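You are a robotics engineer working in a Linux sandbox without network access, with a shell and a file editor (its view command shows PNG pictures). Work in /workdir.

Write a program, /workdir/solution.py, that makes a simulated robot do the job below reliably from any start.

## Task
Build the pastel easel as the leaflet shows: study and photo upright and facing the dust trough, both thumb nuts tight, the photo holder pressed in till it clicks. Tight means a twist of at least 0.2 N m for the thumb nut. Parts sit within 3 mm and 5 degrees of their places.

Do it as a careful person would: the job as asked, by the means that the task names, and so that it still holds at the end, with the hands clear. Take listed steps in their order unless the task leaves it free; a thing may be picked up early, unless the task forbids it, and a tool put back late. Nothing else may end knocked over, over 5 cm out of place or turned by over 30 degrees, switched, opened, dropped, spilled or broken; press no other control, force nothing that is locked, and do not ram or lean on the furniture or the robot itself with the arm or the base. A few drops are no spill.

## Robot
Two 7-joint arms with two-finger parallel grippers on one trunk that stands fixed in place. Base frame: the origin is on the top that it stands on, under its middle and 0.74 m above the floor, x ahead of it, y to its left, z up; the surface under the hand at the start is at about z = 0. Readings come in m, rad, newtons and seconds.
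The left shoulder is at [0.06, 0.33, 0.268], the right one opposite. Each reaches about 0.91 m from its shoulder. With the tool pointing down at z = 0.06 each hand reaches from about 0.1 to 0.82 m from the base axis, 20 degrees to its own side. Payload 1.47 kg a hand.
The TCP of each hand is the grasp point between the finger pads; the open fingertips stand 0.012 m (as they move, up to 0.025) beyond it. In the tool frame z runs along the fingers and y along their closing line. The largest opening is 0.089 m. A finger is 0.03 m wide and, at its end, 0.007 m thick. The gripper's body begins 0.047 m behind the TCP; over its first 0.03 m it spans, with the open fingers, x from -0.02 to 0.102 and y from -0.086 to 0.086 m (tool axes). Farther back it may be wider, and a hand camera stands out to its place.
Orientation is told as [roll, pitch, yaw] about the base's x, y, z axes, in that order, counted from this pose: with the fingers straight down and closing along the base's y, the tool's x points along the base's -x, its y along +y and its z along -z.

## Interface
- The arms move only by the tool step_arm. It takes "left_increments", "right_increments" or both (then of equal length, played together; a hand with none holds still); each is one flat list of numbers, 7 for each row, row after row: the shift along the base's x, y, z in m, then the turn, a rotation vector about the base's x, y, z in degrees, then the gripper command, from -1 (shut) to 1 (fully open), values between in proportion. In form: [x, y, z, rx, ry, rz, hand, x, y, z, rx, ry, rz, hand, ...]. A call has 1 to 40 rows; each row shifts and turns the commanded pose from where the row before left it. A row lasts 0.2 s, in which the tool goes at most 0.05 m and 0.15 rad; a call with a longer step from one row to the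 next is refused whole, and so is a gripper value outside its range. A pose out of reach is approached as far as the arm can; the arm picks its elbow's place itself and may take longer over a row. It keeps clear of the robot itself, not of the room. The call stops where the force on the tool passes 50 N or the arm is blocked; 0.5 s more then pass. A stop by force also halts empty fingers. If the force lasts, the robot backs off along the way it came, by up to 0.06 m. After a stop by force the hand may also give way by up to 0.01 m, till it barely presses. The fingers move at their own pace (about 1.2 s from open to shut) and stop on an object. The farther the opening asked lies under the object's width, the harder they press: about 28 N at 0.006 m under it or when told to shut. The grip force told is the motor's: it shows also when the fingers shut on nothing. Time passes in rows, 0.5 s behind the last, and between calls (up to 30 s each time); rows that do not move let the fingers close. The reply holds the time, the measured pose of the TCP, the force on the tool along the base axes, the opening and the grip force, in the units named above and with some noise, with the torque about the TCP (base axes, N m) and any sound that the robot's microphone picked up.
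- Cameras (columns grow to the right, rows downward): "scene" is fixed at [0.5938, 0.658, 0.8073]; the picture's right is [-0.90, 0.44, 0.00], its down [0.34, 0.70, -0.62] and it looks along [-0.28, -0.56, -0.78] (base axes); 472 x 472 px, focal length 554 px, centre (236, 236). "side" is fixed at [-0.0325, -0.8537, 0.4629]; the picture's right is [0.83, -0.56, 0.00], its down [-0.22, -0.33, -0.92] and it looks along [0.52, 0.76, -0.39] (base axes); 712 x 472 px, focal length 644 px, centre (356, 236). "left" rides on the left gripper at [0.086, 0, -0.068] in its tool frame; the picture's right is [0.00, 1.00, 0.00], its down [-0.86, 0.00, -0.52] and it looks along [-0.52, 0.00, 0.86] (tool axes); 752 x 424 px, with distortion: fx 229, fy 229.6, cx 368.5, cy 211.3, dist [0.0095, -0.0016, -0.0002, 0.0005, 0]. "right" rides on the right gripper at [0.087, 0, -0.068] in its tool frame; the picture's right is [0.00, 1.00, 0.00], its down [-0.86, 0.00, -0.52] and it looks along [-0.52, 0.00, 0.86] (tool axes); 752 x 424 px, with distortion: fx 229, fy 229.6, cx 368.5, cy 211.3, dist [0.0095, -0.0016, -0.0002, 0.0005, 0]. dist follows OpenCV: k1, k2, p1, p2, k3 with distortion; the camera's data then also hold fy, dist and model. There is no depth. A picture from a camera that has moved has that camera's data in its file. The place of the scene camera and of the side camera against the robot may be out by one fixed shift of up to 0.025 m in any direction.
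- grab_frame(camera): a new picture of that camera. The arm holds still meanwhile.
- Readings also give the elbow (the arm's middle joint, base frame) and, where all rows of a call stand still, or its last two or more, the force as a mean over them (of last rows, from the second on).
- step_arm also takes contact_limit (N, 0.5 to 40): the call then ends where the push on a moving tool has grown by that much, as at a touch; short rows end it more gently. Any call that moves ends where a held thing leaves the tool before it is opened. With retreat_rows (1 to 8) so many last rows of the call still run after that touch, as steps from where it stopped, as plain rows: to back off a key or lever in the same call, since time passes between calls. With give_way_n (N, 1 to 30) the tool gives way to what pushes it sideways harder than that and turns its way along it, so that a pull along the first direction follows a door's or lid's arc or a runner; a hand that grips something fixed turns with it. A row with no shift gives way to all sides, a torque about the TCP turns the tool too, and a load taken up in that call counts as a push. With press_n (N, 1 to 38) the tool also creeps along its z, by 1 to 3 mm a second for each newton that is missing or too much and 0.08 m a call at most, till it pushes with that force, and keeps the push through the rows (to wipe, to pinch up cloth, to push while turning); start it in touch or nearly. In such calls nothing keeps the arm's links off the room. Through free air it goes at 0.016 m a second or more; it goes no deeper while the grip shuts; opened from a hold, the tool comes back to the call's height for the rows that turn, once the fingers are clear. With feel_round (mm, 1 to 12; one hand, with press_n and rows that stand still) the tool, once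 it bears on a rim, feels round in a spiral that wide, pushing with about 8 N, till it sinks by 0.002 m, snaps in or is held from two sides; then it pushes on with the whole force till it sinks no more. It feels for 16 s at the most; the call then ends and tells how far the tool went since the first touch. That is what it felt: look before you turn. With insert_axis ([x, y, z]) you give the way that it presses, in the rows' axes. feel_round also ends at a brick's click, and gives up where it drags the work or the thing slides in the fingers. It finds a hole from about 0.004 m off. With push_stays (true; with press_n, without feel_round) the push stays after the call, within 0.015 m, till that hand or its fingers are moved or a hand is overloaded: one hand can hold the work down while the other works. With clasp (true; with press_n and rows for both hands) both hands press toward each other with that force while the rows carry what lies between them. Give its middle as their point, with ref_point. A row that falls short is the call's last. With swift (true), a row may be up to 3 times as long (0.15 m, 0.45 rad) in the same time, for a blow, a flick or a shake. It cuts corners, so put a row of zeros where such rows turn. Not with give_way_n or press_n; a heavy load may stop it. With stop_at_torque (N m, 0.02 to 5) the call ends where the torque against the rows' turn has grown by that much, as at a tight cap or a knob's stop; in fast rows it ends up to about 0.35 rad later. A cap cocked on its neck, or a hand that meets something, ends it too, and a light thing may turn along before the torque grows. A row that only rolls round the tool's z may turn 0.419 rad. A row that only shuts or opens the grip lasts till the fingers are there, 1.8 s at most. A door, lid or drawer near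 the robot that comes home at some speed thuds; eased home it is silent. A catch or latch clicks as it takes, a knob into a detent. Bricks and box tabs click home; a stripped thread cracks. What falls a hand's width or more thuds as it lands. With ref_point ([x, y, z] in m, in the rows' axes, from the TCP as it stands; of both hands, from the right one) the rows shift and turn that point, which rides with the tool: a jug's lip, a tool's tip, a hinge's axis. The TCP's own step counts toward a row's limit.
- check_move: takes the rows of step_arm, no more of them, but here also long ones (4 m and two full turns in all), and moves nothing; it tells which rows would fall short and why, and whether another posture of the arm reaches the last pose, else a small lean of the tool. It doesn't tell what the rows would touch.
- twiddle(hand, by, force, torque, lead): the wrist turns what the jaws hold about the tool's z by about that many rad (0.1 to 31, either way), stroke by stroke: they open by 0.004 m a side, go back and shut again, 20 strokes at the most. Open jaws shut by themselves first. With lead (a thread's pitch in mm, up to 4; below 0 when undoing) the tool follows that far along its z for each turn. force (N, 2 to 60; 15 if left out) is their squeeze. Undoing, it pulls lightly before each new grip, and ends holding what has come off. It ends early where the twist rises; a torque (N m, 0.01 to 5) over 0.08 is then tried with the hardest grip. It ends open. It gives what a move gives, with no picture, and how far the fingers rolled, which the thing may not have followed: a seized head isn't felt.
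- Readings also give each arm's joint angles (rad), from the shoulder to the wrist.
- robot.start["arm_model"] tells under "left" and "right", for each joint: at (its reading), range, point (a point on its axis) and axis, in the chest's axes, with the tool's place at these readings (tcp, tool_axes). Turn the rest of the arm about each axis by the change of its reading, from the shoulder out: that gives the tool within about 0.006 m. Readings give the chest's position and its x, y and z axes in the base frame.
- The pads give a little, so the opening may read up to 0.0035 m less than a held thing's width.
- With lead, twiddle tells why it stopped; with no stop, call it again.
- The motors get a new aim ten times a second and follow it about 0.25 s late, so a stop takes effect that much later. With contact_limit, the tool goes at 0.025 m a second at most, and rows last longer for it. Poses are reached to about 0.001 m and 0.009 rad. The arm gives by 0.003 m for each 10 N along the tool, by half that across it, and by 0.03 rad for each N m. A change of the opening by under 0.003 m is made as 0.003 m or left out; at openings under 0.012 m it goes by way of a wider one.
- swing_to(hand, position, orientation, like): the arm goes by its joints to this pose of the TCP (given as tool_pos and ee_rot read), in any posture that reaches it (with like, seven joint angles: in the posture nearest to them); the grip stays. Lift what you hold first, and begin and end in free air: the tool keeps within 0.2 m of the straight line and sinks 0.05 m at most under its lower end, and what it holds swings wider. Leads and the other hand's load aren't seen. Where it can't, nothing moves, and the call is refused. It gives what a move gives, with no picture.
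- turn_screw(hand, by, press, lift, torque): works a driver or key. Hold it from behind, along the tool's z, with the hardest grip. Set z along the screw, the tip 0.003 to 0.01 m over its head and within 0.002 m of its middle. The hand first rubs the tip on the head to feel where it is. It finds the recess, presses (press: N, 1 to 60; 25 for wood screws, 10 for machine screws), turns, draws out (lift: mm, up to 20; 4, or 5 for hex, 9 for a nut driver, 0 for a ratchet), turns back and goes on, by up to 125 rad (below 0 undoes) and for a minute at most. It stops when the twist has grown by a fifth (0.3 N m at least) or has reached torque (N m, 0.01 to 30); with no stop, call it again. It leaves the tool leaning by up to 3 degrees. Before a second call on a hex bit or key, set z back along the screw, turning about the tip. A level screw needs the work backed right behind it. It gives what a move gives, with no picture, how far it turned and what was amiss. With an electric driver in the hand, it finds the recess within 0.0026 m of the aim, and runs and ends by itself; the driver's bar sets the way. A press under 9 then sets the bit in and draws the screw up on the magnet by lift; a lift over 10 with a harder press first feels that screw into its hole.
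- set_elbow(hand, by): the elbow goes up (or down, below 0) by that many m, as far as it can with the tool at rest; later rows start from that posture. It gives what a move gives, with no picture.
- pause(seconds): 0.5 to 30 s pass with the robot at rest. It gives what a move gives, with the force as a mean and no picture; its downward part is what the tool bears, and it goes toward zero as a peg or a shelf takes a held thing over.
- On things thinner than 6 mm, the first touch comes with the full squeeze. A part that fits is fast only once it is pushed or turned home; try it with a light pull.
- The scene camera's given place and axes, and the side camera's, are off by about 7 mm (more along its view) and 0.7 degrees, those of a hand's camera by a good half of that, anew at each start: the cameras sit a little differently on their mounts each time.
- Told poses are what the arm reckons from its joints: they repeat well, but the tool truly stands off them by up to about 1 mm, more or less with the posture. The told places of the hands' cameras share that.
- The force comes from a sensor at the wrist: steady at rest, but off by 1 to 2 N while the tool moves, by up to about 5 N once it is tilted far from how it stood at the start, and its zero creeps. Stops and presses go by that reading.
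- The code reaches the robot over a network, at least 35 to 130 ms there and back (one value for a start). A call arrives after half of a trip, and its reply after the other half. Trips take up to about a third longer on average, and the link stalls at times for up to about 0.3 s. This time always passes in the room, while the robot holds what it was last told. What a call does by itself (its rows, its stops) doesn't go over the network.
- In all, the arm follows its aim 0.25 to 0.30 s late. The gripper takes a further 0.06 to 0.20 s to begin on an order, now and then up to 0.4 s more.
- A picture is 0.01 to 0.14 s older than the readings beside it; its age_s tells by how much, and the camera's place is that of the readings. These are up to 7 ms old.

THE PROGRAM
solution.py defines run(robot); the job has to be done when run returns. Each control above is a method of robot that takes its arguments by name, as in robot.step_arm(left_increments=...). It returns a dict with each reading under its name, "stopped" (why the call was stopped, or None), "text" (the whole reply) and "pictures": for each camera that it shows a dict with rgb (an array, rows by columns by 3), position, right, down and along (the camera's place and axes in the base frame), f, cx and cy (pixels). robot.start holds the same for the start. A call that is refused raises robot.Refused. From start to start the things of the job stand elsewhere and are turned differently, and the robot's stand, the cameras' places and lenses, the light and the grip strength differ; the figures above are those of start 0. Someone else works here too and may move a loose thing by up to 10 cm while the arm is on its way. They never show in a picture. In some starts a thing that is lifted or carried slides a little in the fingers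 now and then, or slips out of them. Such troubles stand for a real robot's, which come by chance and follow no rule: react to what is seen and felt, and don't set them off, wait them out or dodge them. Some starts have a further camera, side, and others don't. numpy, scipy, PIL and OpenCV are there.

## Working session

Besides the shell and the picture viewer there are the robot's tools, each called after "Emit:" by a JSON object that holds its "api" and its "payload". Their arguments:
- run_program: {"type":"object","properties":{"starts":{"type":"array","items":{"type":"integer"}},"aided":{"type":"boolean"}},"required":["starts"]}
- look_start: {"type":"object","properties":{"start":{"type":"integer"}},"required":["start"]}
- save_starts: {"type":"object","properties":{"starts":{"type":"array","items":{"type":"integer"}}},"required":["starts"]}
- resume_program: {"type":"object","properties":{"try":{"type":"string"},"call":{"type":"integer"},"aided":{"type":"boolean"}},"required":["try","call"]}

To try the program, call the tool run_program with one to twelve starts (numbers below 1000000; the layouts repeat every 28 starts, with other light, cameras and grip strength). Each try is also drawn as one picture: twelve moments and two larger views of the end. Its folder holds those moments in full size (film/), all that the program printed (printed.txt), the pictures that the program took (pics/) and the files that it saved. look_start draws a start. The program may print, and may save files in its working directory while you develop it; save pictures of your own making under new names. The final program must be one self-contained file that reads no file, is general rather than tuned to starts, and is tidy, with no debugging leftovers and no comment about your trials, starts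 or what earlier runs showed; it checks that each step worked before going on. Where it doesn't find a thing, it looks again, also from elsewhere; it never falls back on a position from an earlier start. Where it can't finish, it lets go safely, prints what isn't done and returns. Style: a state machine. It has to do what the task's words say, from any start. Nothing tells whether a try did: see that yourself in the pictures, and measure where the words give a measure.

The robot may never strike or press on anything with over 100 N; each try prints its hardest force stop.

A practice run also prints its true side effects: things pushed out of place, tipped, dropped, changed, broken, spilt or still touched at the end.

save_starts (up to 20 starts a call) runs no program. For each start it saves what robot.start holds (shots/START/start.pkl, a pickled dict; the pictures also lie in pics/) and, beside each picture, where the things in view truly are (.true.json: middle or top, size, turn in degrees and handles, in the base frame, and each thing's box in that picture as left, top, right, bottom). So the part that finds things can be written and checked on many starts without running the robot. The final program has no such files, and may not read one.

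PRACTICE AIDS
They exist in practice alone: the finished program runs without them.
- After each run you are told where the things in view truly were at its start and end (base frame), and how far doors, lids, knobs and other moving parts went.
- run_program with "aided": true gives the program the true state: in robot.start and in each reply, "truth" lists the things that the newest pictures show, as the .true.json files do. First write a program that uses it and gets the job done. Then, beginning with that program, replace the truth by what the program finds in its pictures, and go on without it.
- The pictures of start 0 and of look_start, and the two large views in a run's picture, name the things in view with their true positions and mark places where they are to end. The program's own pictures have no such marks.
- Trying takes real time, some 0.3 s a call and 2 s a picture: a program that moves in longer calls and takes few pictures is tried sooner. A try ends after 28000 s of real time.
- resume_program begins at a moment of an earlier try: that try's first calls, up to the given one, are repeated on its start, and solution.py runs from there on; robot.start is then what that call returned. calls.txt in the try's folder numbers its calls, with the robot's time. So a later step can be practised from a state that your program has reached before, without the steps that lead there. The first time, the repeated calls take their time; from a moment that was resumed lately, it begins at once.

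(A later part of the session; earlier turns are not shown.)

```bash
cd /workdir && cat src/c_fit.py src/e_arm.py
```

```text
# ---------------------------------------------------------------- seeing: fitting shapes to pictures

class View:
    """One picture, with the pose that the arm told for its camera and for its tool."""

    def __init__(self, picture, mount, tool=None, gap=0.0):
        self.rgb = np.asarray(picture['rgb'], np.float32)
        self.soft = cv2.GaussianBlur(self.rgb, (0, 0), 0.6)
        axes = np.array([picture['right'], picture['down'], picture['along']], float).T
        self.told = pose(Rotation.from_matrix(axes).as_matrix(), picture['position'])
        self.focal = np.array([picture['f'], picture.get('fy', picture['f'])], float)
        self.centre = np.array([picture['cx'], picture['cy']], float)
        self.dist = np.array(picture.get('dist', np.zeros(5)), float)
        self.mount, self.tool, self.gap = mount, tool, gap
        self.fingers = None if tool is None else finger_shape(round(gap / MM))

    @property
    def camera(self):
        return self.told @ twist(self.mount.offset)

    def pixels(self, q):
        """Pixels of points given in the camera's frame."""
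        xy = np.clip(q[..., :2] / np.maximum(q[..., 2:], 1e-3), -2.2, 2.2)
        x, y = xy[..., 0], xy[..., 1]
        k1, k2, p1, p2, k3 = self.dist
        r2 = x * x + y * y
        s = 1 + r2 * (k1 + r2 * (k2 + r2 * k3))
        bent = np.stack([x * s + 2 * p1 * x * y + p2 * (r2 + 2 * x * x),
                         y * s + p1 * (r2 + 2 * y * y) + 2 * p2 * x * y], -1)
        return bent * self.focal + self.centre

    def project(self, points):
        return self.pixels(apply(inv(self.camera), points))

    def shows(self, points, others=()):
        """Which points lie in the picture and are hidden neither by the fingers nor by the others."""
        camera = self.camera
        q = apply(inv(camera), points)
        uv = self.pixels(q)
        height, width = self.rgb.shape[:2]
        ok = (q[:, 2] > 0.02) & (uv > 4).all(1) & (uv[:, 0] < width - 5) & (uv[:, 1] < height - 5)
        screens = [(o.shape, o.world(self), 0.5 * MM) for o in others]
        if self.fingers is not None:
            screens.append((self.fingers, self.tool, 0.0))
        for shape, where, grow in screens:
            if ok.any():
                back = inv(where)
                ok[ok] = ~shape.hides(apply(back, points[ok]), apply(back, camera[:3, 3]), grow)
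        return ok

    def sample(self, uv, image=None):
        uv = np.asarray(uv, np.float32)
        flat = uv.reshape(-1, uv.shape[-2], 2)
        image = self.soft if image is None else image
        out = cv2.remap(image, flat, None, cv2.INTER_LINEAR, borderMode=cv2.BORDER_REPLICATE)
        return out.reshape(uv.shape[:-1] + image.shape[2:])


class Freedom:
    """How far something may lie off its supposed pose (mm and degrees, on the axes of the frame about),
    and how far it was found to."""

    def __init__(self, spread, about=np.eye(4)):
        self.spread = np.array(spread, float) * ([MM] * 3 + [DEG] * 3)
        self.about = about
        self.offset, self.doubt = np.zeros(6), self.spread


class Body:
    """A shape at a supposed pose: in the base frame or, for a thing in the hand, in the tool's frame.
    Bodies that share a freedom move as one; a body with none stays where it is."""

    def __init__(self, shape, where, *freedoms, held=False):
        self.shape, self.prior, self.freedoms, self.held = shape, where, freedoms, held
        self.support, self.count = 0.0, 0

    @property
    def pose(self):
        where = self.prior
        for freedom in self.freedoms:
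            where = freedom.about @ twist(freedom.offset) @ inv(freedom.about) @ where
        return where

    def world(self, view):
        return view.tool @ self.pose if self.held else self.pose


def loose(shape, where, spread, *shared):
    """A body that may shift and turn about its middle, on axes that are set upright."""
    return Body(shape, where, Freedom(spread, level(where @ shift(*shape.middle))), *shared)


def visible_edges(body, view, others):
    """The body's edge samples that the view shows well: points (own frame), normals in the picture,
    and which way the picture must darken along the normal (0 where it may go either way)."""
    where, camera = body.world(view), view.camera
    eye = apply(inv(where), camera[:3, 3])
    rows = body.shape.outline(eye)
    rows = rows[~body.shape.hides(rows[:, 0], eye, -0.02 * MM)]
    rows = rows[view.shows(apply(where, rows[:, 0]), [o for o in others if o is not body])]
    to_camera = inv(camera) @ where
    points = rows[:, 0]
    uv = view.pixels(apply(to_camera, points))
    ways = view.pixels(apply(to_camera, points[:, None] + rows[:, 1:] * [[MM], [1], [1], [MM]])) - uv[:, None]
    normal = unit(ways[:, 0, ::-1] * [1, -1])
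    across = (ways[:, 1:] * normal[:, None]).sum(-1)
    keep = np.linalg.norm(ways[:, 0], axis=1) > 0.12
    for face, other in ((2, 3), (3, 2)):
        seen = ((eye - points) * rows[:, other]).sum(1) < 0
        keep &= ~(seen & (np.abs(across[:, face - 2]) < 1.6) & (np.abs(across[:, face - 2]) > 0.4))
    return points[keep], normal[keep], np.sign(across[keep, 2])


def edge_profiles(view, uv, normal, dark, reach):
    """How strongly the colour changes across each sample, in half pixels along its normal: as it is, and
    against the brightness there."""
    steps = np.arange(-2 * reach - 2, 2 * reach + 3) * 0.5
    tangent = normal[:, ::-1] * [1, -1]
    colours = sum(view.sample(uv[:, None] + side * tangent[:, None] + steps[:, None] * normal[:, None])
                  for side in (-0.8, 0, 0.8)) / 3
    change = colours[:, 2:] - colours[:, :-2]
    light = change.mean(-1)
    strength = np.sqrt(light ** 2 + 3 * change.var(-1))
    strength = np.where(light * dark[:, None] > 0, 0.3 * strength, strength)
    return strength, strength / (colours[:, 1:-1].mean(-1) + 15)


def find_edges(view, uv, normal, dark, reach):
    """For each sample: how far along its normal the picture's edge lies (pixels), and how clear it is."""
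    strength, contrast = edge_profiles(view, uv, normal, dark, reach)
    left, mid, right = strength[:, :-2], strength[:, 1:-1], strength[:, 2:]
    steps = np.arange(-2 * reach, 2 * reach + 1) * 0.5
    clear = contrast[:, 1:-1] ** 2 / (contrast[:, 1:-1] ** 2 + 0.035 ** 2) * ((mid >= left) & (mid > right))
    best = (clear * contrast[:, 1:-1] ** 0.25 * np.exp(-0.5 * (steps / (0.7 * reach)) ** 2)).argmax(1)
    at = np.arange(len(uv)), best
    fine = 0.5 * (left[at] - right[at]) / np.minimum(left[at] - 2 * mid[at] + right[at], -1e-6)
    return steps[best] + 0.5 * np.clip(fine, -0.5, 0.5), clear[at]


def fit(bodies, views, others=(), reaches=(5, 4, 3, 2, 2, 2), calibrate=False):
    """Moves the bodies (and, to calibrate, the cameras' mounts) till their edges lie on those of the
    pictures. Each body is left with its support: the share of its visible edges that were found."""
    free = list({id(f): f for b in bodies for f in b.freedoms}.values())
    if calibrate:
        free += list({id(v.mount): v.mount for v in views}.values())
    column = {id(f): 6 * i for i, f in enumerate(free)}
    slack = np.zeros((len(views), 3))
    spread = np.concatenate([f.spread for f in free] + [np.full(slack.size, ARM_ERROR if len(views) > 1 else 1e-6)])
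    scene = list(bodies) + list(others)
    for step, reach in enumerate(reaches):
        if step % 3 == 0:
            samples = [(b, k, visible_edges(b, v, scene)) for b in bodies for k, v in enumerate(views)]
        normal_matrix = np.diag(spread ** -2.0)
        gradient = -np.concatenate([f.offset for f in free] + [slack.ravel()]) / spread ** 2
        tally = {id(b): np.zeros(2) for b in bodies}
        for body, k, (points, normal, dark) in samples:
            view = views[k]
            if len(points) < 3:
                continue
            camera = view.camera
            world = apply(body.world(view), points)
            q = apply(inv(camera), world + (0 if body.held else slack[k]))
            miss, clear = find_edges(view, view.pixels(q), normal, dark, reach)
            tally[id(body)] += (clear * np.exp(-0.5 * (miss / 0.9) ** 2)).sum(), len(points)
            n = normal * view.focal
            by_camera = np.column_stack([n, -(n * q[:, :2]).sum(1) / q[:, 2]]) / q[:, 2:]
            by_world = by_camera @ camera[:3, :3].T
            rows = np.zeros((len(points), len(spread)))
            for freedom in body.freedoms:
                about = view.tool @ freedom.about if body.held else freedom.about
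                by_own = by_world @ about[:3, :3]
                arm = apply(inv(about), world) - freedom.offset[:3]
                rows[:, column[id(freedom)]:][:, :6] = np.hstack([by_own, np.cross(arm, by_own)])
            if calibrate:
                rows[:, column[id(view.mount)]:][:, :6] = -np.hstack([by_camera, np.cross(q, by_camera)])
            if not body.held:
                rows[:, 6 * len(free) + 3 * k:][:, :3] = by_world
            weight = clear / (1 + (miss / (0.25 * reach)) ** 2) / EDGE_ERROR ** 2
            normal_matrix += rows.T @ (rows * weight[:, None])
            gradient += rows.T @ (weight * miss)
        covariance = np.linalg.inv(normal_matrix)
        change = covariance @ gradient
        for f in free:
            f.offset = f.offset + change[column[id(f)]:][:6]
        slack += change[6 * len(free):].reshape(-1, 3)
    for body in bodies:
        found, body.count = tally[id(body)]
        body.support = found / max(body.count, 1)
    for f in free:
        f.doubt = np.sqrt(np.diag(covariance))[column[id(f)]:][:6]


# ---------------------------------------------------------------- the arms

ELBOW = 3


class Setback(Exception):
    """A step did not go as it should."""


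def hand_pose(position, yaw, lean=(0, 0, 0)):
    """A tool pose: fingers down, turned by yaw, then leant by a rotation vector."""
    return shift(*position) @ turn(lean, 1) @ turn(Z, yaw) @ DOWN


class Chain:
    """An arm's joints, to foresee its posture along a way."""

    def __init__(self, model, chest):
        self.zero, self.limits = np.array(model['at']), np.array(model['range'])
        self.points = apply(chest, model['point'])
        self.axes = unit(np.array(model['axis']) @ chest[:3, :3].T)
        self.tool = chest @ pose(Rotation.from_matrix(np.array(model['tool_axes']).T).as_matrix(), model['tcp'])
        self.shoulder = self.points[0]

    def forward(self, joints):
        """The tool's pose, and a point and the axis of each joint."""
        rot, pos = np.eye(3), np.zeros(3)
        points, axes = np.empty((7, 3)), np.empty((7, 3))
        for k, (point, axis, angle) in enumerate(zip(self.points, self.axes, joints - self.zero)):
            points[k], axes[k] = rot @ point + pos, rot @ axis
            rot = rot @ cv2.Rodrigues(axis * angle)[0]
            pos = points[k] - rot @ point
        return pose(rot, pos) @ self.tool, points, axes

    def follow(self, joints, way):
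        """The joint angles at each pose of a way, moving them as little as may be; None if out of reach."""
        out = []
        for goal in way:
            for _ in range(12):
                tool, points, axes = self.forward(joints)
                miss = np.concatenate([goal[:3, 3] - tool[:3, 3], cv2.Rodrigues(goal[:3, :3] @ tool[:3, :3].T)[0][:, 0]])
                if norm(miss[:3]) < 2 * MM and norm(miss[3:]) < 0.01:
                    break
                jacobian = np.vstack([np.cross(axes, tool[:3, 3] - points).T, axes.T])
                for _ in range(2):
                    change = jacobian.T @ np.linalg.solve(jacobian @ jacobian.T + 1e-4 * np.eye(6), miss)
                    if joints[ELBOW] < self.limits[ELBOW, 1] or change[ELBOW] < 0:
                        break
                    jacobian[:, ELBOW] = 0
                joints = joints + change * min(1.0, 0.4 / np.abs(change).max())
                joints[ELBOW] = min(joints[ELBOW], self.limits[ELBOW, 1])
            else:
                return None
            if self.leeway(joints) < 0:
                return None
            out.append(joints)
        return out

    def leeway(self, joints):
        """The least angle left to a joint's end; the elbow may fold up fully."""
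        left = np.minimum(joints - self.limits[:, 0], self.limits[:, 1] - joints)
        left[ELBOW] = joints[ELBOW] - self.limits[ELBOW, 0] - 0.2
        return float(left.min())

    def forearm(self, joints):
        """Middles of the balls that hold the wrist and the forearm."""
        _, points, axes = self.forward(joints)
        return points[4] + np.arange(7)[:, None] * 0.05 * axes[4] * np.sign((points[3] - points[4]) @ axes[4])

    def cramp(self, joints):
        """A cost for a posture near the joints' ends, or with the wrist close to the shoulder."""
        wrist = self.forearm(joints)[0] - self.shoulder
        return 3 * max(0, 1 - self.leeway(joints) / 0.5) + max(0, 0.14 - norm(wrist[:2])) / 0.015

    def polar(self, tool):
        """A pose as bearing and distance from the shoulder, height, yaw and lean."""
        x, y, _ = tool[:3, 3] - self.shoulder
        lean = unit(np.cross(-Z, tool[:3, 2])) * math.acos(np.clip(-tool[2, 2], -1, 1))
        yaw = heading(turn(lean, -1) @ tool @ DOWN)
        return np.array([math.atan2(y, x), math.hypot(x, y), tool[2, 3], yaw, lean[0], lean[1]])

    def arcs(self, start, goal):
        """Ways round the shoulder from start to goal: the wrist turns the short way or the long way,
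        and evenly or while the hand bows out from the trunk."""
        a, b = self.polar(start), self.polar(goal)
        short = wrap(b[3] - b[0] - a[3] + a[0])
        for bow, wrist in itertools.product((0, 0.12), (short, short - math.copysign(2 * math.pi, short))):
            b[3] = a[3] + b[0] - a[0] + wrist
            d = np.abs(b - a)
            count = 1 + int(max(math.hypot(d[0] * max(a[1], b[1]), d[1]) / 0.03, (d[3] + norm(d[4:])) / 0.14))
            arc = [hand_pose((self.shoulder[0] + r * math.cos(bearing), self.shoulder[1] + r * math.sin(bearing), z),
                             yaw, (lx, ly, 0)) for bearing, r, z, yaw, lx, ly in np.linspace(a, b, count + 1)]
            out = np.arange(0, bow, 0.03)
            yield [shift(x) @ start for x in out] + [shift(bow) @ p for p in arc] + [shift(x) @ goal for x in out[::-1]]


class Arm:
    """One arm with its hand and camera."""

    def __init__(self, rig, side):
        self.rig, self.side = rig, side
        self.sign = 1 if side == 'left' else -1
        start = rig.reading
        chest = pose(np.array(start['chest axes']).T, start['chest position'])
        self.chain = Chain(rig.robot.start['arm_model'][side], chest)
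        self.mount = Freedom((5, 5, 5, 0.6, 0.6, 0.6))
        self.grip = 1.0
        self.load = None
        self.aim = self.pose

    def read(self, name):
        return np.array(self.rig.reading[f'{self.side}_{name}'], float)

    @property
    def pose(self):
        return pose(Rotation.from_euler('xyz', self.read('ee_rot')).as_matrix(), self.read('tool_pos')) @ DOWN

    @property
    def gap(self):
        return float(self.read('finger_gap'))

    @property
    def joints(self):
        return self.read('joint angles')

    @property
    def force(self):
        return self.read('ft_force')

    def rows(self, way, pace, still):
        """The rows of step_arm that lead along a way of poses, at pace m a row at most."""
        rows, here = [], self.aim
        for goal in way:
            distance, angle = apart(goal, here)
            count = max(1, math.ceil(max(distance / pace, angle / 0.145) - 1e-6))
            step = np.concatenate([goal[:3, 3] - here[:3, 3], rotvec(goal @ inv(here)) / DEG]) / count
            rows += [[*map(float, step), self.grip]] * count
            here = goal
        return rows + [[0.0] * 6 + [self.grip]] * still

    def move(self, *way, pace=0.045, still=1, **options):
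        """Goes along a way; returns why it was stopped, or None. The rows count from the commanded pose,
        which the readings scatter about, so it is kept as the aim."""
        rows, start, aim, stopped = self.rows(way, pace, still), self.aim, (self.aim, *way)[-1], None
        for k in range(0, len(rows), 40):
            flat = [x for row in rows[k:k + 40] for x in row]
            stopped = self.rig.call('step_arm', **{f'{self.side}_increments': flat}, **options)['stopped']
            if stopped:
                line = unit(aim[:3, 3] - start[:3, 3])
                aim = pose(aim[:3, :3], start[:3, 3] + line * ((self.pose[:3, 3] - start[:3, 3]) @ line))
                break
        distance, angle = apart(aim, self.pose)
        self.aim = between(aim, self.pose, 0 if stopped else 0.15) if distance < 2 * MM and angle < 0.02 else self.pose
        if self.load and self.grip == -1 and self.gap < self.load.width - max(1.2 * MM, 0.2 * self.load.width):
            raise Setback(f'the {self.load.name} has left the fingers')
        return stopped

    def go(self, *way, **options):
        """A move that has to get through."""
        stopped = self.move(*way, **options)
        distance, angle = apart(self.pose, way[-1])
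        if stopped or distance > 4 * MM or angle > 0.04:
            raise Setback(stopped or 'the arm fell short')

    def raise_elbow(self):
        """Long turns of the wrist let the elbow sink sideways; this sets it up again."""
        if abs(self.joints[4]) > 0.3:
            self.rig.call('set_elbow', hand=self.side, by=0.3)
            self.aim = self.pose

    def can_follow(self, way):
        """Asks the robot whether it can go along a way."""
        picks = np.unique(np.linspace(0, len(way) - 1, min(len(way), 40)).round().astype(int))
        rows, here = [], self.aim
        for goal in (way[k] for k in picks):
            rows += [*map(float, goal[:3, 3] - here[:3, 3]), *map(float, rotvec(goal @ inv(here)) / DEG), self.grip]
            here = goal
        return 'fall short' not in self.rig.robot.check_move(**{f'{self.side}_increments': rows})['text']

    def set_gap(self, gap):
        self.grip = float(np.clip(2 * gap / FULL_GAP - 1, -1, 1))
        self.move()

    def look(self):
        picture = self.rig.robot.grab_frame(camera=self.side)['pictures'][self.side]
        return View(picture, self.mount, self.pose, self.gap)


class Rig:
    """The robot, with its latest reading."""

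    def __init__(self, robot):
        self.robot, self.reading = robot, robot.start
        self.left, self.right = Arm(self, 'left'), Arm(self, 'right')
        self.arms = self.left, self.right

    def call(self, name, **arguments):
        self.reading = getattr(self.robot, name)(**arguments)
        return self.reading

    def other(self, arm):
        return self.right if arm is self.left else self.left
```

```bash
cd /workdir && cat src/f_scene.py src/g_steps.py
```

```text
# ---------------------------------------------------------------- what stands where

SHAPES = {'base': BASE, 'stand': STAND, 'rest': REST, 'post 1': POST, 'post 2': POST, 'ledge': LEDGE, 'study': STUDY,
          'rail': RAIL, 'nut 1': NUT, 'nut 2': NUT, 'holder': HOLDER, 'photo': PHOTO, 'trough': TROUGH,
          'fork 1': FORK, 'fork 2': FORK, 'stick': STICK}
IN_STAND = {'post 1': at(-75, 5, 6), 'post 2': at(-15, 5, 6, 180), 'study': at(0, 74, 6), 'photo': at(58, 26, 14),
            'nut 1': at(30, -65, 26), 'nut 2': at(80, -65, 26), 'fork 1': at(-75, -60, 10), 'fork 2': at(-25, -60, 10)}
TRUNK = Shape([block((-120, 52), 104, (0, 110)), block((-120, 25), 70, (110, 800))], seen=False)
COLUMN = Shape([block(128, 76, (0, 20)), block(76, 128, (0, 20)), block(104, 104, (0, 330))], seen=False)
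FOREARM_RADIUS = 0.055
CELL, CORNER, CELLS = 0.01, np.array([-0.3, -1.0]), (130, 200)


def cells(points):
    """The cells of the table's grid that points lie over."""
    index = np.clip(((points[..., :2] - CORNER) / CELL).astype(int), 0, np.array(CELLS) - 1)
    return index[..., 0], index[..., 1]


def distance_between(a, where_a, b, where_b, most):
    """The distance between two shapes, or most where it is more than that."""
    b_in_a = inv(where_a) @ where_b
    if norm(apply(b_in_a, b.middle) - a.middle) > a.radius + b.radius + most:
        return most
    for shape, points in ((a, apply(b_in_a, b.wire)), (b, apply(inv(b_in_a), a.coarse))):
        points = points[((points > shape.lo - most) & (points < shape.hi + most)).all(1)]
        if len(points):
            most = min(most, shape.distance(points).min())
    return most


class Scene:
    """Where the kit's things are believed to be, and how high other things stand on the table."""

    def __init__(self, rig):
        self.where = {}
        self.clutter = np.zeros(CELLS)
        self.robot = [(TRUNK, np.eye(4))] + [(COLUMN, shift(*arm.chain.shoulder[:2])) for arm in rig.arms]

    def bodies(self, but=()):
        return [Body(SHAPES[name], where) for name, where in self.where.items() if name not in but]

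    def solids(self, but=()):
        return [(body.shape, body.prior) for body in self.bodies(but)] + self.robot

    def crowding(self, shape, poses, but=()):
        """A cost for how close a shape comes to other things at these poses; infinite where it touches."""
        gaps = [min(distance_between(shape, p, *solid, 0.02) for p in poses) for solid in self.solids(but)]
        points = np.concatenate([apply(p, shape.coarse) for p in poses])
        if min(*gaps, points[:, 2].min()) < 0.5 * MM:
            return math.inf
        cost = sum((1 - gap / 0.02) ** 2 for gap in gaps)
        for reach in (1, 3):
            cost += 2.0 * bool((points[:, 2] < maximum_filter(self.clutter, reach)[cells(points)]).any())
        return cost

    def forearm_crowding(self, balls):
        gaps = [shape.distance(apply(inv(where), balls)).min() - FOREARM_RADIUS
                for shape, where in self.solids()[:-len(self.robot)]]
        if min(gaps, default=1) < 0:
            return math.inf
        over = (balls[:, 2] - maximum_filter(self.clutter, 9)[cells(balls)]).min() - FOREARM_RADIUS
        return sum(max(0, 1 - gap / 0.03) ** 2 for gap in gaps) + 3.0 * (over < 0.01)

    def skyline(self):
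        """The height of the highest thing in and round each cell: without the robot, which keeps its
        hands clear of itself, and with it."""
        heights, layers = self.clutter.copy(), []
        for solids in (self.solids()[:-len(self.robot)], self.robot):
            for shape, where in solids:
                points = apply(where, shape.bulk)
                np.maximum.at(heights, cells(points), points[:, 2])
            layers.append(maximum_filter(heights, 5))
        return layers

    def free_patches(self, radius, near):
        """Places in easy reach that have bare table round them, those near a point first."""
        room = distance_transform_edt(self.skyline()[1] < 2 * MM) * CELL
        places = CORNER + (np.stack(np.indices(CELLS), -1) + 0.5) * CELL
        merit = np.minimum(room - radius, 0.05) - 0.06 * np.linalg.norm(places - near[:2], axis=-1)
        merit[(room < radius) | (np.abs(places - (0.36, 0.0)) > (0.16, 0.62)).any(-1)] = -1
        while merit.max() > -1:
            patch = places[np.unravel_index(merit.argmax(), CELLS)]
            merit[np.linalg.norm(places - patch, axis=-1) < 0.15] = -1
            yield patch


@dataclasses.dataclass
class Load:
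    """A part in the hand, with its pose in the tool's frame and the opening that holds it."""
    name: str
    where: np.ndarray
    width: float = 0.0


def clear_heights(poses, skyline, load=None):
    """For each pose of the tool: the height at which the open hand and its load pass over everything."""
    riders = [hand_shape(89).coarse] + ([apply(load.where, SHAPES[load.name].coarse)] if load else [])
    lacking = []
    for points, heights in zip(riders, skyline):
        swept = np.array([apply(p, points) for p in poses])
        lacking.append((np.maximum(heights[cells(swept)], BASE_TOP * MM) + 0.02 - swept[..., 2]).max(1))
    return np.array([p[2, 3] for p in poses]) + np.max(lacking, 0)


def routes(arm, start, joints, goal, skyline, load=None):
    """Ways from start to goal that pass over everything, each with the joint angles at its end."""
    for arc in arm.chain.arcs(start, goal):
        needed = maximum_filter(clear_heights(arc, skyline, load), 3)
        needed = np.minimum(np.maximum.accumulate(needed), np.maximum.accumulate(needed[::-1])[::-1])
        way = [shift(z=max(0, z - p[2, 3])) @ p for p, z in zip(arc, needed)] + [goal]
        postures = arm.chain.follow(joints, way) if needed.max() < 0.55 else None
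        if postures:
            yield way, postures[-1]


# ---------------------------------------------------------------- the leaflet's steps

State = enum.Enum('State', 'SURVEY PLAN APPROACH SEARCH GRASP AIM INSERT SET_DOWN TIGHTEN PRESS SETTLE RELEASE CHECK '
                           'RECOVER FINISH END')


@dataclasses.dataclass
class Grip:
    """A way to hold a part: the tool's pose in the part's frame, and the openings to hold and to come and go with."""
    tool: np.ndarray
    width: float
    opening: float
    cost: float = 0.0
    back: float = 0.0
    slant: np.ndarray = dataclasses.field(default_factory=lambda: np.eye(4))


def pinch(tip, width, yaws, room=7, cost=0.0, leans=(0,)):
    """Grips from above with the fingertips at tip, or higher by what a lean takes; in mm and degrees."""
    return [Grip(at(*tip, yaw) @ at(0, 0, FINGER_HALF * abs(math.sin(lean * DEG))) @ turn(Y, lean * DEG) @ DOWN
                 @ shift(z=-fingertip(width * MM)), width * MM, (width + 2 * room) * MM, cost + abs(lean) / 15)
            for yaw in yaws for lean in leans]


def table_grips(shape, where):
    """Grips across a part as it lies, just to set it down elsewhere; the more they lean, the more the
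    fingertips' lower corner comes under its middle."""
    grips, size = [], (shape.hi - shape.lo) / MM
    middle, floor = apply(where, shape.middle) / MM, apply(where, shape.coarse)[:, 2].min() / MM
    for (axis, width), side, lean, off in itertools.product(zip(where[:3, :3].T, size), (-90, 90), (0, -20, 20, -40, 40), (0, -8, 8)):
        if abs(axis[2]) < 0.5 and width < 70:
            yaw = math.atan2(axis[1], axis[0]) + side * DEG
            x = off + FINGER_HALF * np.sign(lean) * (1 - abs(lean) / 45 - math.cos(lean * DEG))
            tip = middle[0] + x * math.cos(yaw), middle[1] + x * math.sin(yaw), floor + 2.5
            grips += pinch(tip, width, [yaw / DEG], 5, abs(off) / 16, [lean])
    return [dataclasses.replace(grip, tool=inv(where) @ grip.tool) for grip in grips]


def holder_grips():
    """Leaning grips across the holder's width, to take it lying and to set it in upright."""
    grips = []
    for side, (lean, y, z, cost) in itertools.product((0, 180), ((45, 5, 22, 0), (60, 1.8, 26, 0.5))):
        tip = at(0, 0, 0, side) @ at(0, y, z, 90) @ turn(Y, lean * DEG)
        for yaw in (0, 180):
            tool = tip @ at(0, 0, 0, yaw) @ DOWN @ shift(z=-fingertip(32 * MM))
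            grips.append(Grip(tool, 32 * MM, 46 * MM, cost, back=0.04))
    return grips


def trough_grips():
    """Grips on the trough's front wall; it is set down slanting, so that the hand leans away from the frame."""
    grips = []
    for side, x, lean in itertools.product((0, 180), (0, -25, 25), (11, 15)):
        for grip in pinch((x, -15.4, 11), 1.2, (0, 180), room=5, cost=abs(x) / 50 + (lean - 11) / 8):
            slant = at(0, -14, 0) @ turn(X, lean * DEG) @ at(0, 16, 0)
            grips.append(dataclasses.replace(grip, tool=at(0, 0, 0, side) @ grip.tool, back=0.22,
                                             slant=at(0, 0, 0, side) @ slant @ at(0, 0, 0, side)))
    return grips


def bridge(where, kind, point):
    """The upright frame midway between a point (mm) of two like parts, facing as the base does."""
    a, b = (apply(where[f'{kind} {k}'], np.array(point) * MM) for k in (1, 2))
    along = (b - a) * np.sign((b - a) @ where['base'][:3, 0])
    return shift(*(a + b) / 2) @ turn(Z, math.atan2(along[1], along[0]))


def either_way(seat):
    return [seat, seat @ at(0, 0, 0, 180)]


def post_seats(where):
    return [where['base'] @ at(s * POST_X, FRAME_Y, POST_FOOT, 90 + 90 * s) for s in (-1, 1)]


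def ledge_seats(where):
    return either_way(bridge(where, 'post', (9.5, 0, 169)) @ at(0, 0, BASE_TOP - POST_TOP))


def study_seats(where):
    return [bridge(where, 'post', (9.5, 0, 169)) @ at(0, 0, BASE_TOP + 28 - POST_TOP)]


def rail_seats(where):
    return either_way(bridge(where, 'post', (0, 0, 196)) @ at(0, 0, POST_TOP - STUD_TOP))


def nut_seats(where):
    return [level(where[post] @ at(0, 0, 196)) @ at(0, 0, RAIL_TOP + NUT_TRAVEL - STUD_TOP, yaw)
            for post in ('post 1', 'post 2') for yaw in range(0, 360, 45)]


def holder_seats(where):
    return either_way(level(where['rail']) @ at(0, 0, 3))


def photo_seats(where):
    slot = level(where['holder'] @ at(0, 0, 18))
    return [max(either_way(slot), key=lambda seat: seat[:3, 0] @ where['base'][:3, 0])]


def trough_seats(where):
    return either_way(where['base'] @ at(0, TROUGH_Y, 25))


def fork_seats(where):
    return [seat for s in (-1, 1) for seat in either_way(where['base'] @ at(s * FORK_X, FORK_Y, 14))]


def stick_seats(where):
    return either_way(bridge(where, 'fork', (0, 0, 67)))


@dataclasses.dataclass
class Step:
    """One part to put in: its seats, its grips, and how deep it goes in (mm)."""
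    part: str
    seats: object
    grips: list
    depth: float
    then: State = State.RELEASE
    proud: float = 0
    movable: bool = False


POSTS, FORKS = ('post 1', 'post 2'), ('fork 1', 'fork 2')
STEPS = [
    *(Step(post, post_seats, pinch((0, 0, 131), 28, (0, 180)) + pinch((0, 0, 131), 26, (90, 270), 5, 1), 20)
      for post in POSTS),
    Step('ledge', ledge_seats, pinch((24.5, 0, 7), 22, (0,), 6) + pinch((-24.5, 0, 7), 22, (180,), 6), 149),
    Step('study', study_seats, pinch((-28, 0, 92), 5, (0,)) + pinch((28, 0, 92), 5, (180,)), 121),
    Step('rail', rail_seats, pinch((-22, 0, 2.5), 28, (0,), 6) + pinch((22, 0, 2.5), 28, (180,), 6), 27),
    *(Step(nut, nut_seats, pinch((0, 0, 3.5), 26, range(0, 360, 45), 5, leans=(0, -15, 15)), 6, State.TIGHTEN)
      for nut in ('nut 1', 'nut 2')),
    Step('holder', holder_seats, holder_grips(), 11, State.PRESS, 4, True),
    Step('photo', photo_seats, pinch((0, 0, 36), 2, (0, 180)), 15),
    Step('trough', trough_seats, trough_grips(), 5, State.SETTLE),
    *(Step(fork, fork_seats, pinch((0, 0, 42), 16, (90, 270), 6, leans=(0, -15, 15))
           + pinch((0, 0, 42), 26, (0, 180), 6, leans=(0, -15, 15)), 16)
      for fork in FORKS),
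    Step('stick', stick_seats, pinch((0, 0, -8), 12, (0, 180)), 11),
]
```

```bash
cd /workdir && cat src/h_job.py
```

```text
# ---------------------------------------------------------------- the job

HOVER = 0.012
AWKWARD = 5.5
FEELS = [(0.0, 0.0)] + [(r * math.sin(a), r * math.cos(a)) for r, n in ((1.3, 6), (2.6, 10))
                        for a in np.arange(n) * 2 * math.pi / n]


def raised(where, height):
    return shift(z=height) @ where


def straight(a, b, step=0.025):
    count = 1 + int(apart(a, b)[0] / step)
    return [between(a, b, k / count) for k in range(count + 1)]


def way_in(step, grip, seat):
    """The tool's poses from free air down into a seat."""
    place = seat @ grip.slant @ grip.tool
    hover = raised(place, step.depth * MM + HOVER)
    return straight(hover @ shift(z=-grip.back), hover)[:-1] + straight(hover, place)


@dataclasses.dataclass
class Plan:
    arm: Arm
    grip: Grip
    seat: int
    cost: float = math.inf

    @property
    def key(self):
        return self.arm.side, id(self.grip), self.seat


class Job:
    def __init__(self, robot):
        self.rig = Rig(robot)
        self.scene = Scene(self.rig)
        self.where = self.scene.where
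        self.active = None
        self.built = []
        self.steps = list(STEPS)
        self.choice = None
        self.banned = set()

    def note(self, *a):
        pass

    def show(self, *a, **k):
        pass

    def run(self, state=State.SURVEY):
        while state is not State.END:
            self.enter(state)
            try:
                state = getattr(self, state.name.lower())()
            except (Setback, self.rig.robot.Refused) as setback:
                self.note('SETBACK', state.name, setback)
                state = State.RECOVER

    def enter(self, state):
        pass

    @property
    def step(self):
        return self.steps[0]

    @property
    def arm(self):
        return self.choice.arm

    @property
    def seat(self):
        return self.step.seats(self.where)[self.choice.seat]

    # ---- getting about

    def engage(self, arm):
        """Makes room for an arm by parking the other."""
        if self.active not in (None, arm):
            self.park(self.active)
        self.active = arm

    def travel(self, arm, *goals):
        """Takes a hand over everything to the handiest of some poses, if need be by way of an easy posture."""
        self.engage(arm)
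        if not self.reach(arm, goals):
            self.note('UNWIND')
            self.reach(arm, [hand_pose((0.36, 0.33 * arm.sign, 0.34), arm.sign * yaw * DEG) for yaw in (180, 120, 240)])
            arm.raise_elbow()
            if not self.reach(arm, goals):
                raise Setback('there is no way to the pose')

    def reach(self, arm, goals):
        skyline = self.scene.skyline()
        searches = [routes(arm, arm.aim, arm.joints, goal, skyline, arm.load) for goal in goals]
        for batch in itertools.zip_longest(*searches):
            for way, _ in sorted(filter(None, batch), key=lambda r: len(r[0]) + 5 * arm.chain.cramp(r[1])):
                if arm.can_follow(way):
                    arm.go(*way, still=2)
                    return True
        return False

    def park(self, arm):
        self.active = None
        self.travel(arm, *(hand_pose((0.25, 0.62 * arm.sign, 0.36), arm.sign * yaw * DEG) for yaw in (200, 290)))
        arm.raise_elbow()
        self.active = None

    def aloft(self, tool):
        """A pose of the open hand, raised as far as it takes to stand over everything."""
        return raised(tool, max(0, clear_heights([tool], self.scene.skyline())[0] - tool[2, 3]))

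    # ---- planning

    def plan(self):
        """Chooses how to take the next part; one that lies badly is first set down where there is room."""
        if self.active:
            self.active.raise_elbow()
        choice = self.best_plan(self.step, self.where[self.step.part])
        if choice.cost > AWKWARD and self.step.movable:
            aside = self.step_aside()
            detour = self.best_plan(aside, self.where[aside.part])
            if detour.cost + 3 < choice.cost:
                self.steps.insert(0, aside)
                choice = detour
        if choice.cost == math.inf:
            raise Setback(f'there is no way to hold the {self.step.part}')
        self.note('plan', self.step.part, round(choice.cost, 2), choice.arm.side, [g is choice.grip for g in self.step.grips].index(True), choice.seat)
        self.choice = choice
        return State.APPROACH

    def best_plan(self, step, where, good=0.0):
        """The hand, the grip and the seat with the most room round them, for a part that lies at where."""
        scene, name = self.scene, step.part
        twins = [w for other, w in self.where.items() if other != name and SHAPES[other] is SHAPES[name]]
        seats = [(k, seat) for k, seat in enumerate(step.seats(self.where))
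                 if all(apart(seat, twin)[0] > 0.02 for twin in twins)]
        options, known = [], {}
        for grip in step.grips:
            hand, pick = hand_shape(round(grip.opening / MM)), where @ grip.tool
            cost = grip.cost + scene.crowding(hand, straight(raised(pick, 0.2), pick), [name]) if pick[2, 2] < -0.4 else math.inf
            for k, seat in seats if cost < math.inf else ():
                way = way_in(step, grip, seat)
                key = (np.round(way[-1], 3) + 0.0).tobytes()
                if key not in known:
                    known[key] = scene.crowding(hand, way, [name])
                options += [(cost + known[key] + 20 * max(0, 0.02 - arm.sign * pick[1, 3]), Plan(arm, grip, k), way)
                            for arm in self.rig.arms]
        best, skyline, fetches = Plan(None, None, 0), scene.skyline(), {}
        for cost, option, way in sorted(options, key=lambda option: option[0]):
            if cost < best.cost - 0.3 and best.cost > good and option.key not in self.banned:
                arm, pick = option.arm, where @ option.grip.tool
                if option.key[:2] not in fetches:
                    fetches[option.key[:2]] = next(routes(arm, arm.aim, arm.joints, pick, skyline), None)
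                option.cost = cost + self.strain(arm, fetches[option.key[:2]], way, skyline, Load(name, inv(option.grip.tool)))
                best = min(best, option, key=lambda plan: plan.cost)
        return best

    def strain(self, arm, fetch, way, skyline, load):
        """A cost for the postures of an arm that fetches a part and takes it along a way in."""
        carry = fetch and next(routes(arm, fetch[0][-1], fetch[1], way[0], skyline, load), None)
        enter = carry and arm.chain.follow(carry[1], way)
        if not enter:
            return math.inf
        return (len(fetch[0]) + len(carry[0])) / 200 + sum(
            arm.chain.cramp(joints) + self.scene.forearm_crowding(arm.chain.forearm(joints))
            for joints in (fetch[1], carry[1], enter[-1]))

    def step_aside(self):
        """A step that sets the next part down on a free patch of the table, lying so that it is easy to take."""
        where, shape = self.where[self.step.part], SHAPES[self.step.part]
        middle = apply(where, shape.middle)
        lying = shift(-middle[0], -middle[1], -apply(where, shape.coarse)[:, 2].min()) @ where
        spots = []
        for x, y in itertools.islice(self.scene.free_patches(shape.radius, middle), 3):
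            turned = (shift(x, y) @ turn(Z, yaw * DEG) @ lying for yaw in (0, 180, 90, 270, 45, 225, 135, 315))
            spots += itertools.islice((spot for spot in turned if self.best_plan(self.step, spot, 3).cost < 3), 2)
        return Step(self.step.part, lambda _: spots, table_grips(shape, where), 0, State.SET_DOWN)

    # ---- looking

    def calibrate(self, arm):
        """Finds how the hand's camera sits, from three looks at the base."""
        base, views = self.where['base'], []
        for angle in (60, 180, 300):
            self.travel(arm, hand_pose((*base[:2, 3], 0.235), arm.chain.polar(base)[0] + arm.sign * angle * DEG))
            views.append(arm.look())
        body = loose(BASE, base, (8, 8, 0.3, 0.05, 0.05, 2))
        fit([body], views, self.scene.bodies(['base']), (14, 14, 12, 10, 8, 6, 5, 4, 3, 2, 2, 2), calibrate=True)
        self.show('cal', [body], views)
        self.where['base'] = body.pose

    def refine(self, bodies, views, others=(), reaches=(5, 4, 3, 3, 2, 2)):
        """Fits named bodies to pictures, and believes the result."""
        fit(list(bodies.values()), views, self.scene.bodies(bodies) + list(others), reaches)
        self.show(' '.join(bodies), list(bodies.values()), views)
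        self.where.update((name, body.pose) for name, body in bodies.items())
        return bodies

    def easel(self, play):
        """The base and the parts on it as bodies that move as one, each with so much of its play."""
        whole = Freedom((2, 2, 1, 0.15, 0.15, 1), self.where['base'])
        bodies = {'base': Body(BASE, self.where['base'], whole)}
        for name in self.built:
            where = self.where[name]
            spread = (0.4, 0.4, 0.2, 0.6, 0.6, 2) if name in POSTS else (1, 1, 0.5, 0.5, 0.5, 0.7)
            bodies[name] = Body(SHAPES[name], where, Freedom(np.array(spread) * play, where), whole)
        return bodies

    def inspect(self, arm):
        """Looks at the easel from above, across its frame."""
        frame = self.where['base'] @ at(0, FRAME_Y, 320)
        arm.grip = 1.0
        self.travel(arm, *(self.aloft(frame @ at(0, 0, 0, yaw) @ DOWN) for yaw in (90, 270)))
        return self.refine(self.easel(1.0), [arm.look()])

    def held(self, view):
        """Finds how the part lies in the hand: about as it was taken, unless it has clearly slid."""
        load = self.arm.load
        shape, fingers = SHAPES[load.name], shift(z=fingertip(load.width) / 2)
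        firm = Body(shape, load.where, Freedom((0.8, 0.3, 0.4, 0.2, 0.25, 0.2), fingers), held=True)
        slid = Body(shape, load.where, Freedom((5, 0.3, 5, 0.2, 5, 0.2), fingers), held=True)
        fit([firm], [view], reaches=(3, 3, 2, 2))
        fit([slid], [view], reaches=(12, 10, 8, 6, 5, 4, 3, 2, 2))
        self.show(f'{load.name} {load.name}', [firm, slid], [view])
        return slid if slid.support > firm.support + 0.12 else firm

    # ---- the states

    def approach(self):
        """Looks at the part from two sides, the second time from right over the grip."""
        arm, name = self.arm, self.step.part
        shape, pick = SHAPES[name], self.where[name] @ self.choice.grip.tool
        out = (apply(self.where[name], shape.middle) - arm.chain.shoulder)[:2]
        x, y = arm.chain.shoulder[:2] + unit(out) * max(norm(out), 0.2)
        yaw = arm.chain.polar(pick)[3]
        arm.grip = 1.0
        self.travel(arm, *(self.aloft(hand_pose((x, y, pick[2, 3] + 0.09), yaw + s * 90 * DEG)) for s in (-1, 1)))
        views = [arm.look()]
        self.travel(arm, self.aloft(raised(pick, 0.05)))
        views.append(arm.look())
        body = loose(shape, self.where[name], (3, 3, 0.5, 1.5, 1.5, 3))
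        self.refine({name: body}, views, reaches=(7, 5, 4, 3, 2, 2))
        return State.GRASP if body.support > 0.3 else State.SEARCH

    def feasible(self, pick):
        """Asks the robot whether it can take the part and bring it to its seat."""
        arm, grip = self.arm, self.choice.grip
        way, down = way_in(self.step, grip, self.seat), arm.chain.follow(arm.joints, [pick])
        carries = routes(arm, pick, down[0], way[0], self.scene.skyline(), Load(self.step.part, inv(grip.tool))) if down else ()
        return any(arm.can_follow([pick] + carry + way) for carry, _ in carries)

    def grasp(self):
        arm, grip, name = self.arm, self.choice.grip, self.step.part
        pick = self.where[name] @ grip.tool
        if not self.feasible(pick):
            self.note('BANNED')
            self.banned.add(self.choice.key)
            return State.PLAN
        arm.set_gap(grip.opening)
        arm.go(raised(pick, arm.aim[2, 3] - pick[2, 3]), still=0)
        arm.go(pick, pace=0.005, contact_limit=6)
        arm.set_gap(0)
        self.note('shut', arm.gap, arm.force, arm.read('grip_force'))
        if not grip.width - 3.5 * MM < arm.gap < grip.width + 2 * MM or arm.gap < 0.4 * grip.width:
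            raise Setback(f'the {name} is not between the fingers')
        seen, ideal = inv(arm.pose) @ self.where.pop(name), inv(grip.tool)
        middle = apply(inv(seen), Z * fingertip(grip.width) / 2)
        slip = apply(seen, middle) - apply(ideal, middle)
        arm.load = Load(name, shift(slip[0], 0, slip[2]) @ ideal, arm.gap)
        self.note('lift', arm.move(raised(arm.aim, 0.03), pace=0.005, contact_limit=12), arm.gap, arm.force)
        return State.AIM if self.step.depth else State.SET_DOWN

    def set_down(self):
        """Puts the part on the table."""
        arm = self.arm
        line = self.seat @ inv(arm.load.where)
        self.travel(arm, raised(line, HOVER))
        self.lower(line, -5 * MM, 2 * MM, 3)
        self.let_go()
        self.built.pop()
        arm.go(raised(arm.aim, 0.06), pace=0.02, still=0)
        self.steps.pop(0)
        return State.PLAN

    def aim(self):
        """Brings the part over its seat, and measures the one against the other."""
        arm, step, grip = self.arm, self.step, self.choice.grip
        self.travel(arm, way_in(step, grip, self.seat)[0])
        taken = arm.load.where
        for height in (0.03, 0.008):
            arm.go(raised(self.seat @ grip.slant, step.depth * MM + height) @ inv(arm.load.where), pace=0.02, still=2)
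            view = arm.look()
            arm.load.where = taken
            part = self.held(view)
            arm.load.where = part.pose
            self.refine(self.easel(0.25), [view], [part])
        return State.PRESS if step.then is State.PRESS else State.INSERT

    def lower(self, line, height, pace, limit):
        """Lowers the tool to a height over a pose, or till it touches; returns the height reached."""
        stopped = self.arm.move(raised(line, height), pace=pace, contact_limit=limit, still=0)
        self.miss('touch' if stopped else 'free')
        return self.arm.pose[2, 3] - line[2, 3]

    def insert(self):
        """Feels for the way in, then lowers the part to its seat, yielding to what pushes it sideways."""
        arm, depth, seat = self.arm, self.step.depth * MM, self.seat
        entered = depth - min(4.5 * MM, 0.6 * depth)
        for dx, dy in FEELS:
            line = seat @ at(dx, dy, 0) @ self.choice.grip.slant @ inv(arm.load.where)
            arm.go(raised(line, depth + 3 * MM), pace=0.01, still=2)
            free = arm.force
            self.miss(f'aim {dx:.1f} {dy:.1f}')
            height = self.lower(line, entered - 2.5 * MM, MM, 2)
            if height < entered:
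                break
            arm.go(raised(line, depth + 3 * MM), pace=0.005, still=0)
        else:
            raise Setback(f'the {self.step.part} does not go in')
        jams = 0
        while jams < 6:
            goal = max(height - 0.04, 5 * MM) if height > 7 * MM else -4 * MM
            height = self.lower(line, goal, *((4 * MM, 5) if goal > 0 else (MM, 3)))
            if goal < 0 and height < 2.5 * MM + self.step.proud * MM:
                return self.step.then
            if height > goal + 1.5 * MM:
                jams += 1
                push = unit((arm.force - free) * [1, 1, 0]) * 0.8 * MM
                height += 3 * MM
            else:
                arm.move(still=2)
                push = np.clip((arm.force - free) * [1, 1, 0] / 6.7, -1, 1) * MM
            self.note('    push', push / MM)
            line = shift(*push) @ line
            arm.go(raised(line, height), still=0)
        raise Setback(f'the {self.step.part} jams')

    def miss(self, text):
        arm = self.arm
        rel = inv(self.seat @ self.choice.grip.slant) @ arm.pose @ arm.load.where
        self.note('  ', text, np.round(rel[:3, 3] / MM, 1), np.round(rotvec(rel) / DEG, 1), arm.force, arm.read('ft_torque'), arm.gap)

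    def let_go(self):
        self.arm.set_gap(self.choice.grip.opening)
        self.arm.load = None
        self.where[self.step.part] = self.seat
        self.built.append(self.step.part)

    def withdraw(self):
        way = way_in(self.step, self.choice.grip, self.seat)
        self.arm.go(raised(self.arm.aim, 0.01), way[0], pace=0.02, still=0)

    def release(self):
        self.let_go()
        self.withdraw()
        return State.CHECK

    def tighten(self):
        """Runs the nut down its stud till the twist reaches the torque."""
        arm, name = self.arm, self.step.part
        centre = apply(arm.pose @ arm.load.where, NUT.middle)
        self.let_go()
        arm.go(hand_pose(centre + Z * (fingertip(self.choice.grip.width) - 3.5 * MM), arm.chain.polar(arm.aim)[3]), pace=0.005)
        for _ in range(5):
            reply = self.rig.call('twiddle', hand=arm.side, by=31, force=15, torque=0.3, lead=1.0)
            arm.aim = arm.pose
            self.note('twiddle', [t for t in reply['text'].split('\n') if not t.startswith(('left_', 'right_', 'chest'))], arm.pose[:3, 3] - centre)
            if reply['stopped']:
                break
        arm.grip = 2 * arm.gap / FULL_GAP - 1
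        self.where[name] = raised(self.where[name], -NUT_TRAVEL * MM)
        arm.go(raised(arm.aim, 0.04), pace=0.02, still=0)
        return State.CHECK

    def press(self):
        """Pushes the holder's peg home."""
        arm, depth = self.arm, self.step.depth * MM
        for dx, dy in FEELS[:7]:
            line = self.seat @ at(dx, dy, 0) @ inv(arm.load.where)
            arm.go(raised(line, depth + 3 * MM), pace=0.01, still=2)
            self.miss(f'aim {dx:.1f} {dy:.1f}')
            touch = self.lower(line, 0, MM, 2)
            for limit in (8, 16, 24, 32, 39):
                height = self.lower(line, -8 * MM, MM, limit)
            self.held(arm.look())
            if height < touch - 5 * MM:
                return State.RELEASE
        raise Setback('the holder does not go in')

    def settle(self):
        """Draws the slanting trough against the front of its recess, so that it falls in flat."""
        arm = self.arm
        arm.go(raised(arm.aim, 1.5 * MM))
        self.miss('settle')
        stopped = arm.move(shift(*self.where['base'][:3, 1] * -5 * MM) @ arm.aim, pace=MM, contact_limit=2, still=0)
        self.miss(f'settled {bool(stopped)}')
        return State.RELEASE

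    def check(self):
        body = self.inspect(self.arm)[self.step.part]
        rel = inv(self.seat) @ body.pose
        self.note('CHECK', self.step.part, round(body.support, 2), np.round(rel[:3, 3] / MM, 1), np.round(rotvec(rel) / DEG, 1))
        self.steps.pop(0)
        return State.PLAN if self.steps else State.FINISH

    def recover(self):
        return State.END

    def finish(self):
        if self.active:
            self.park(self.active)
        return State.END
```

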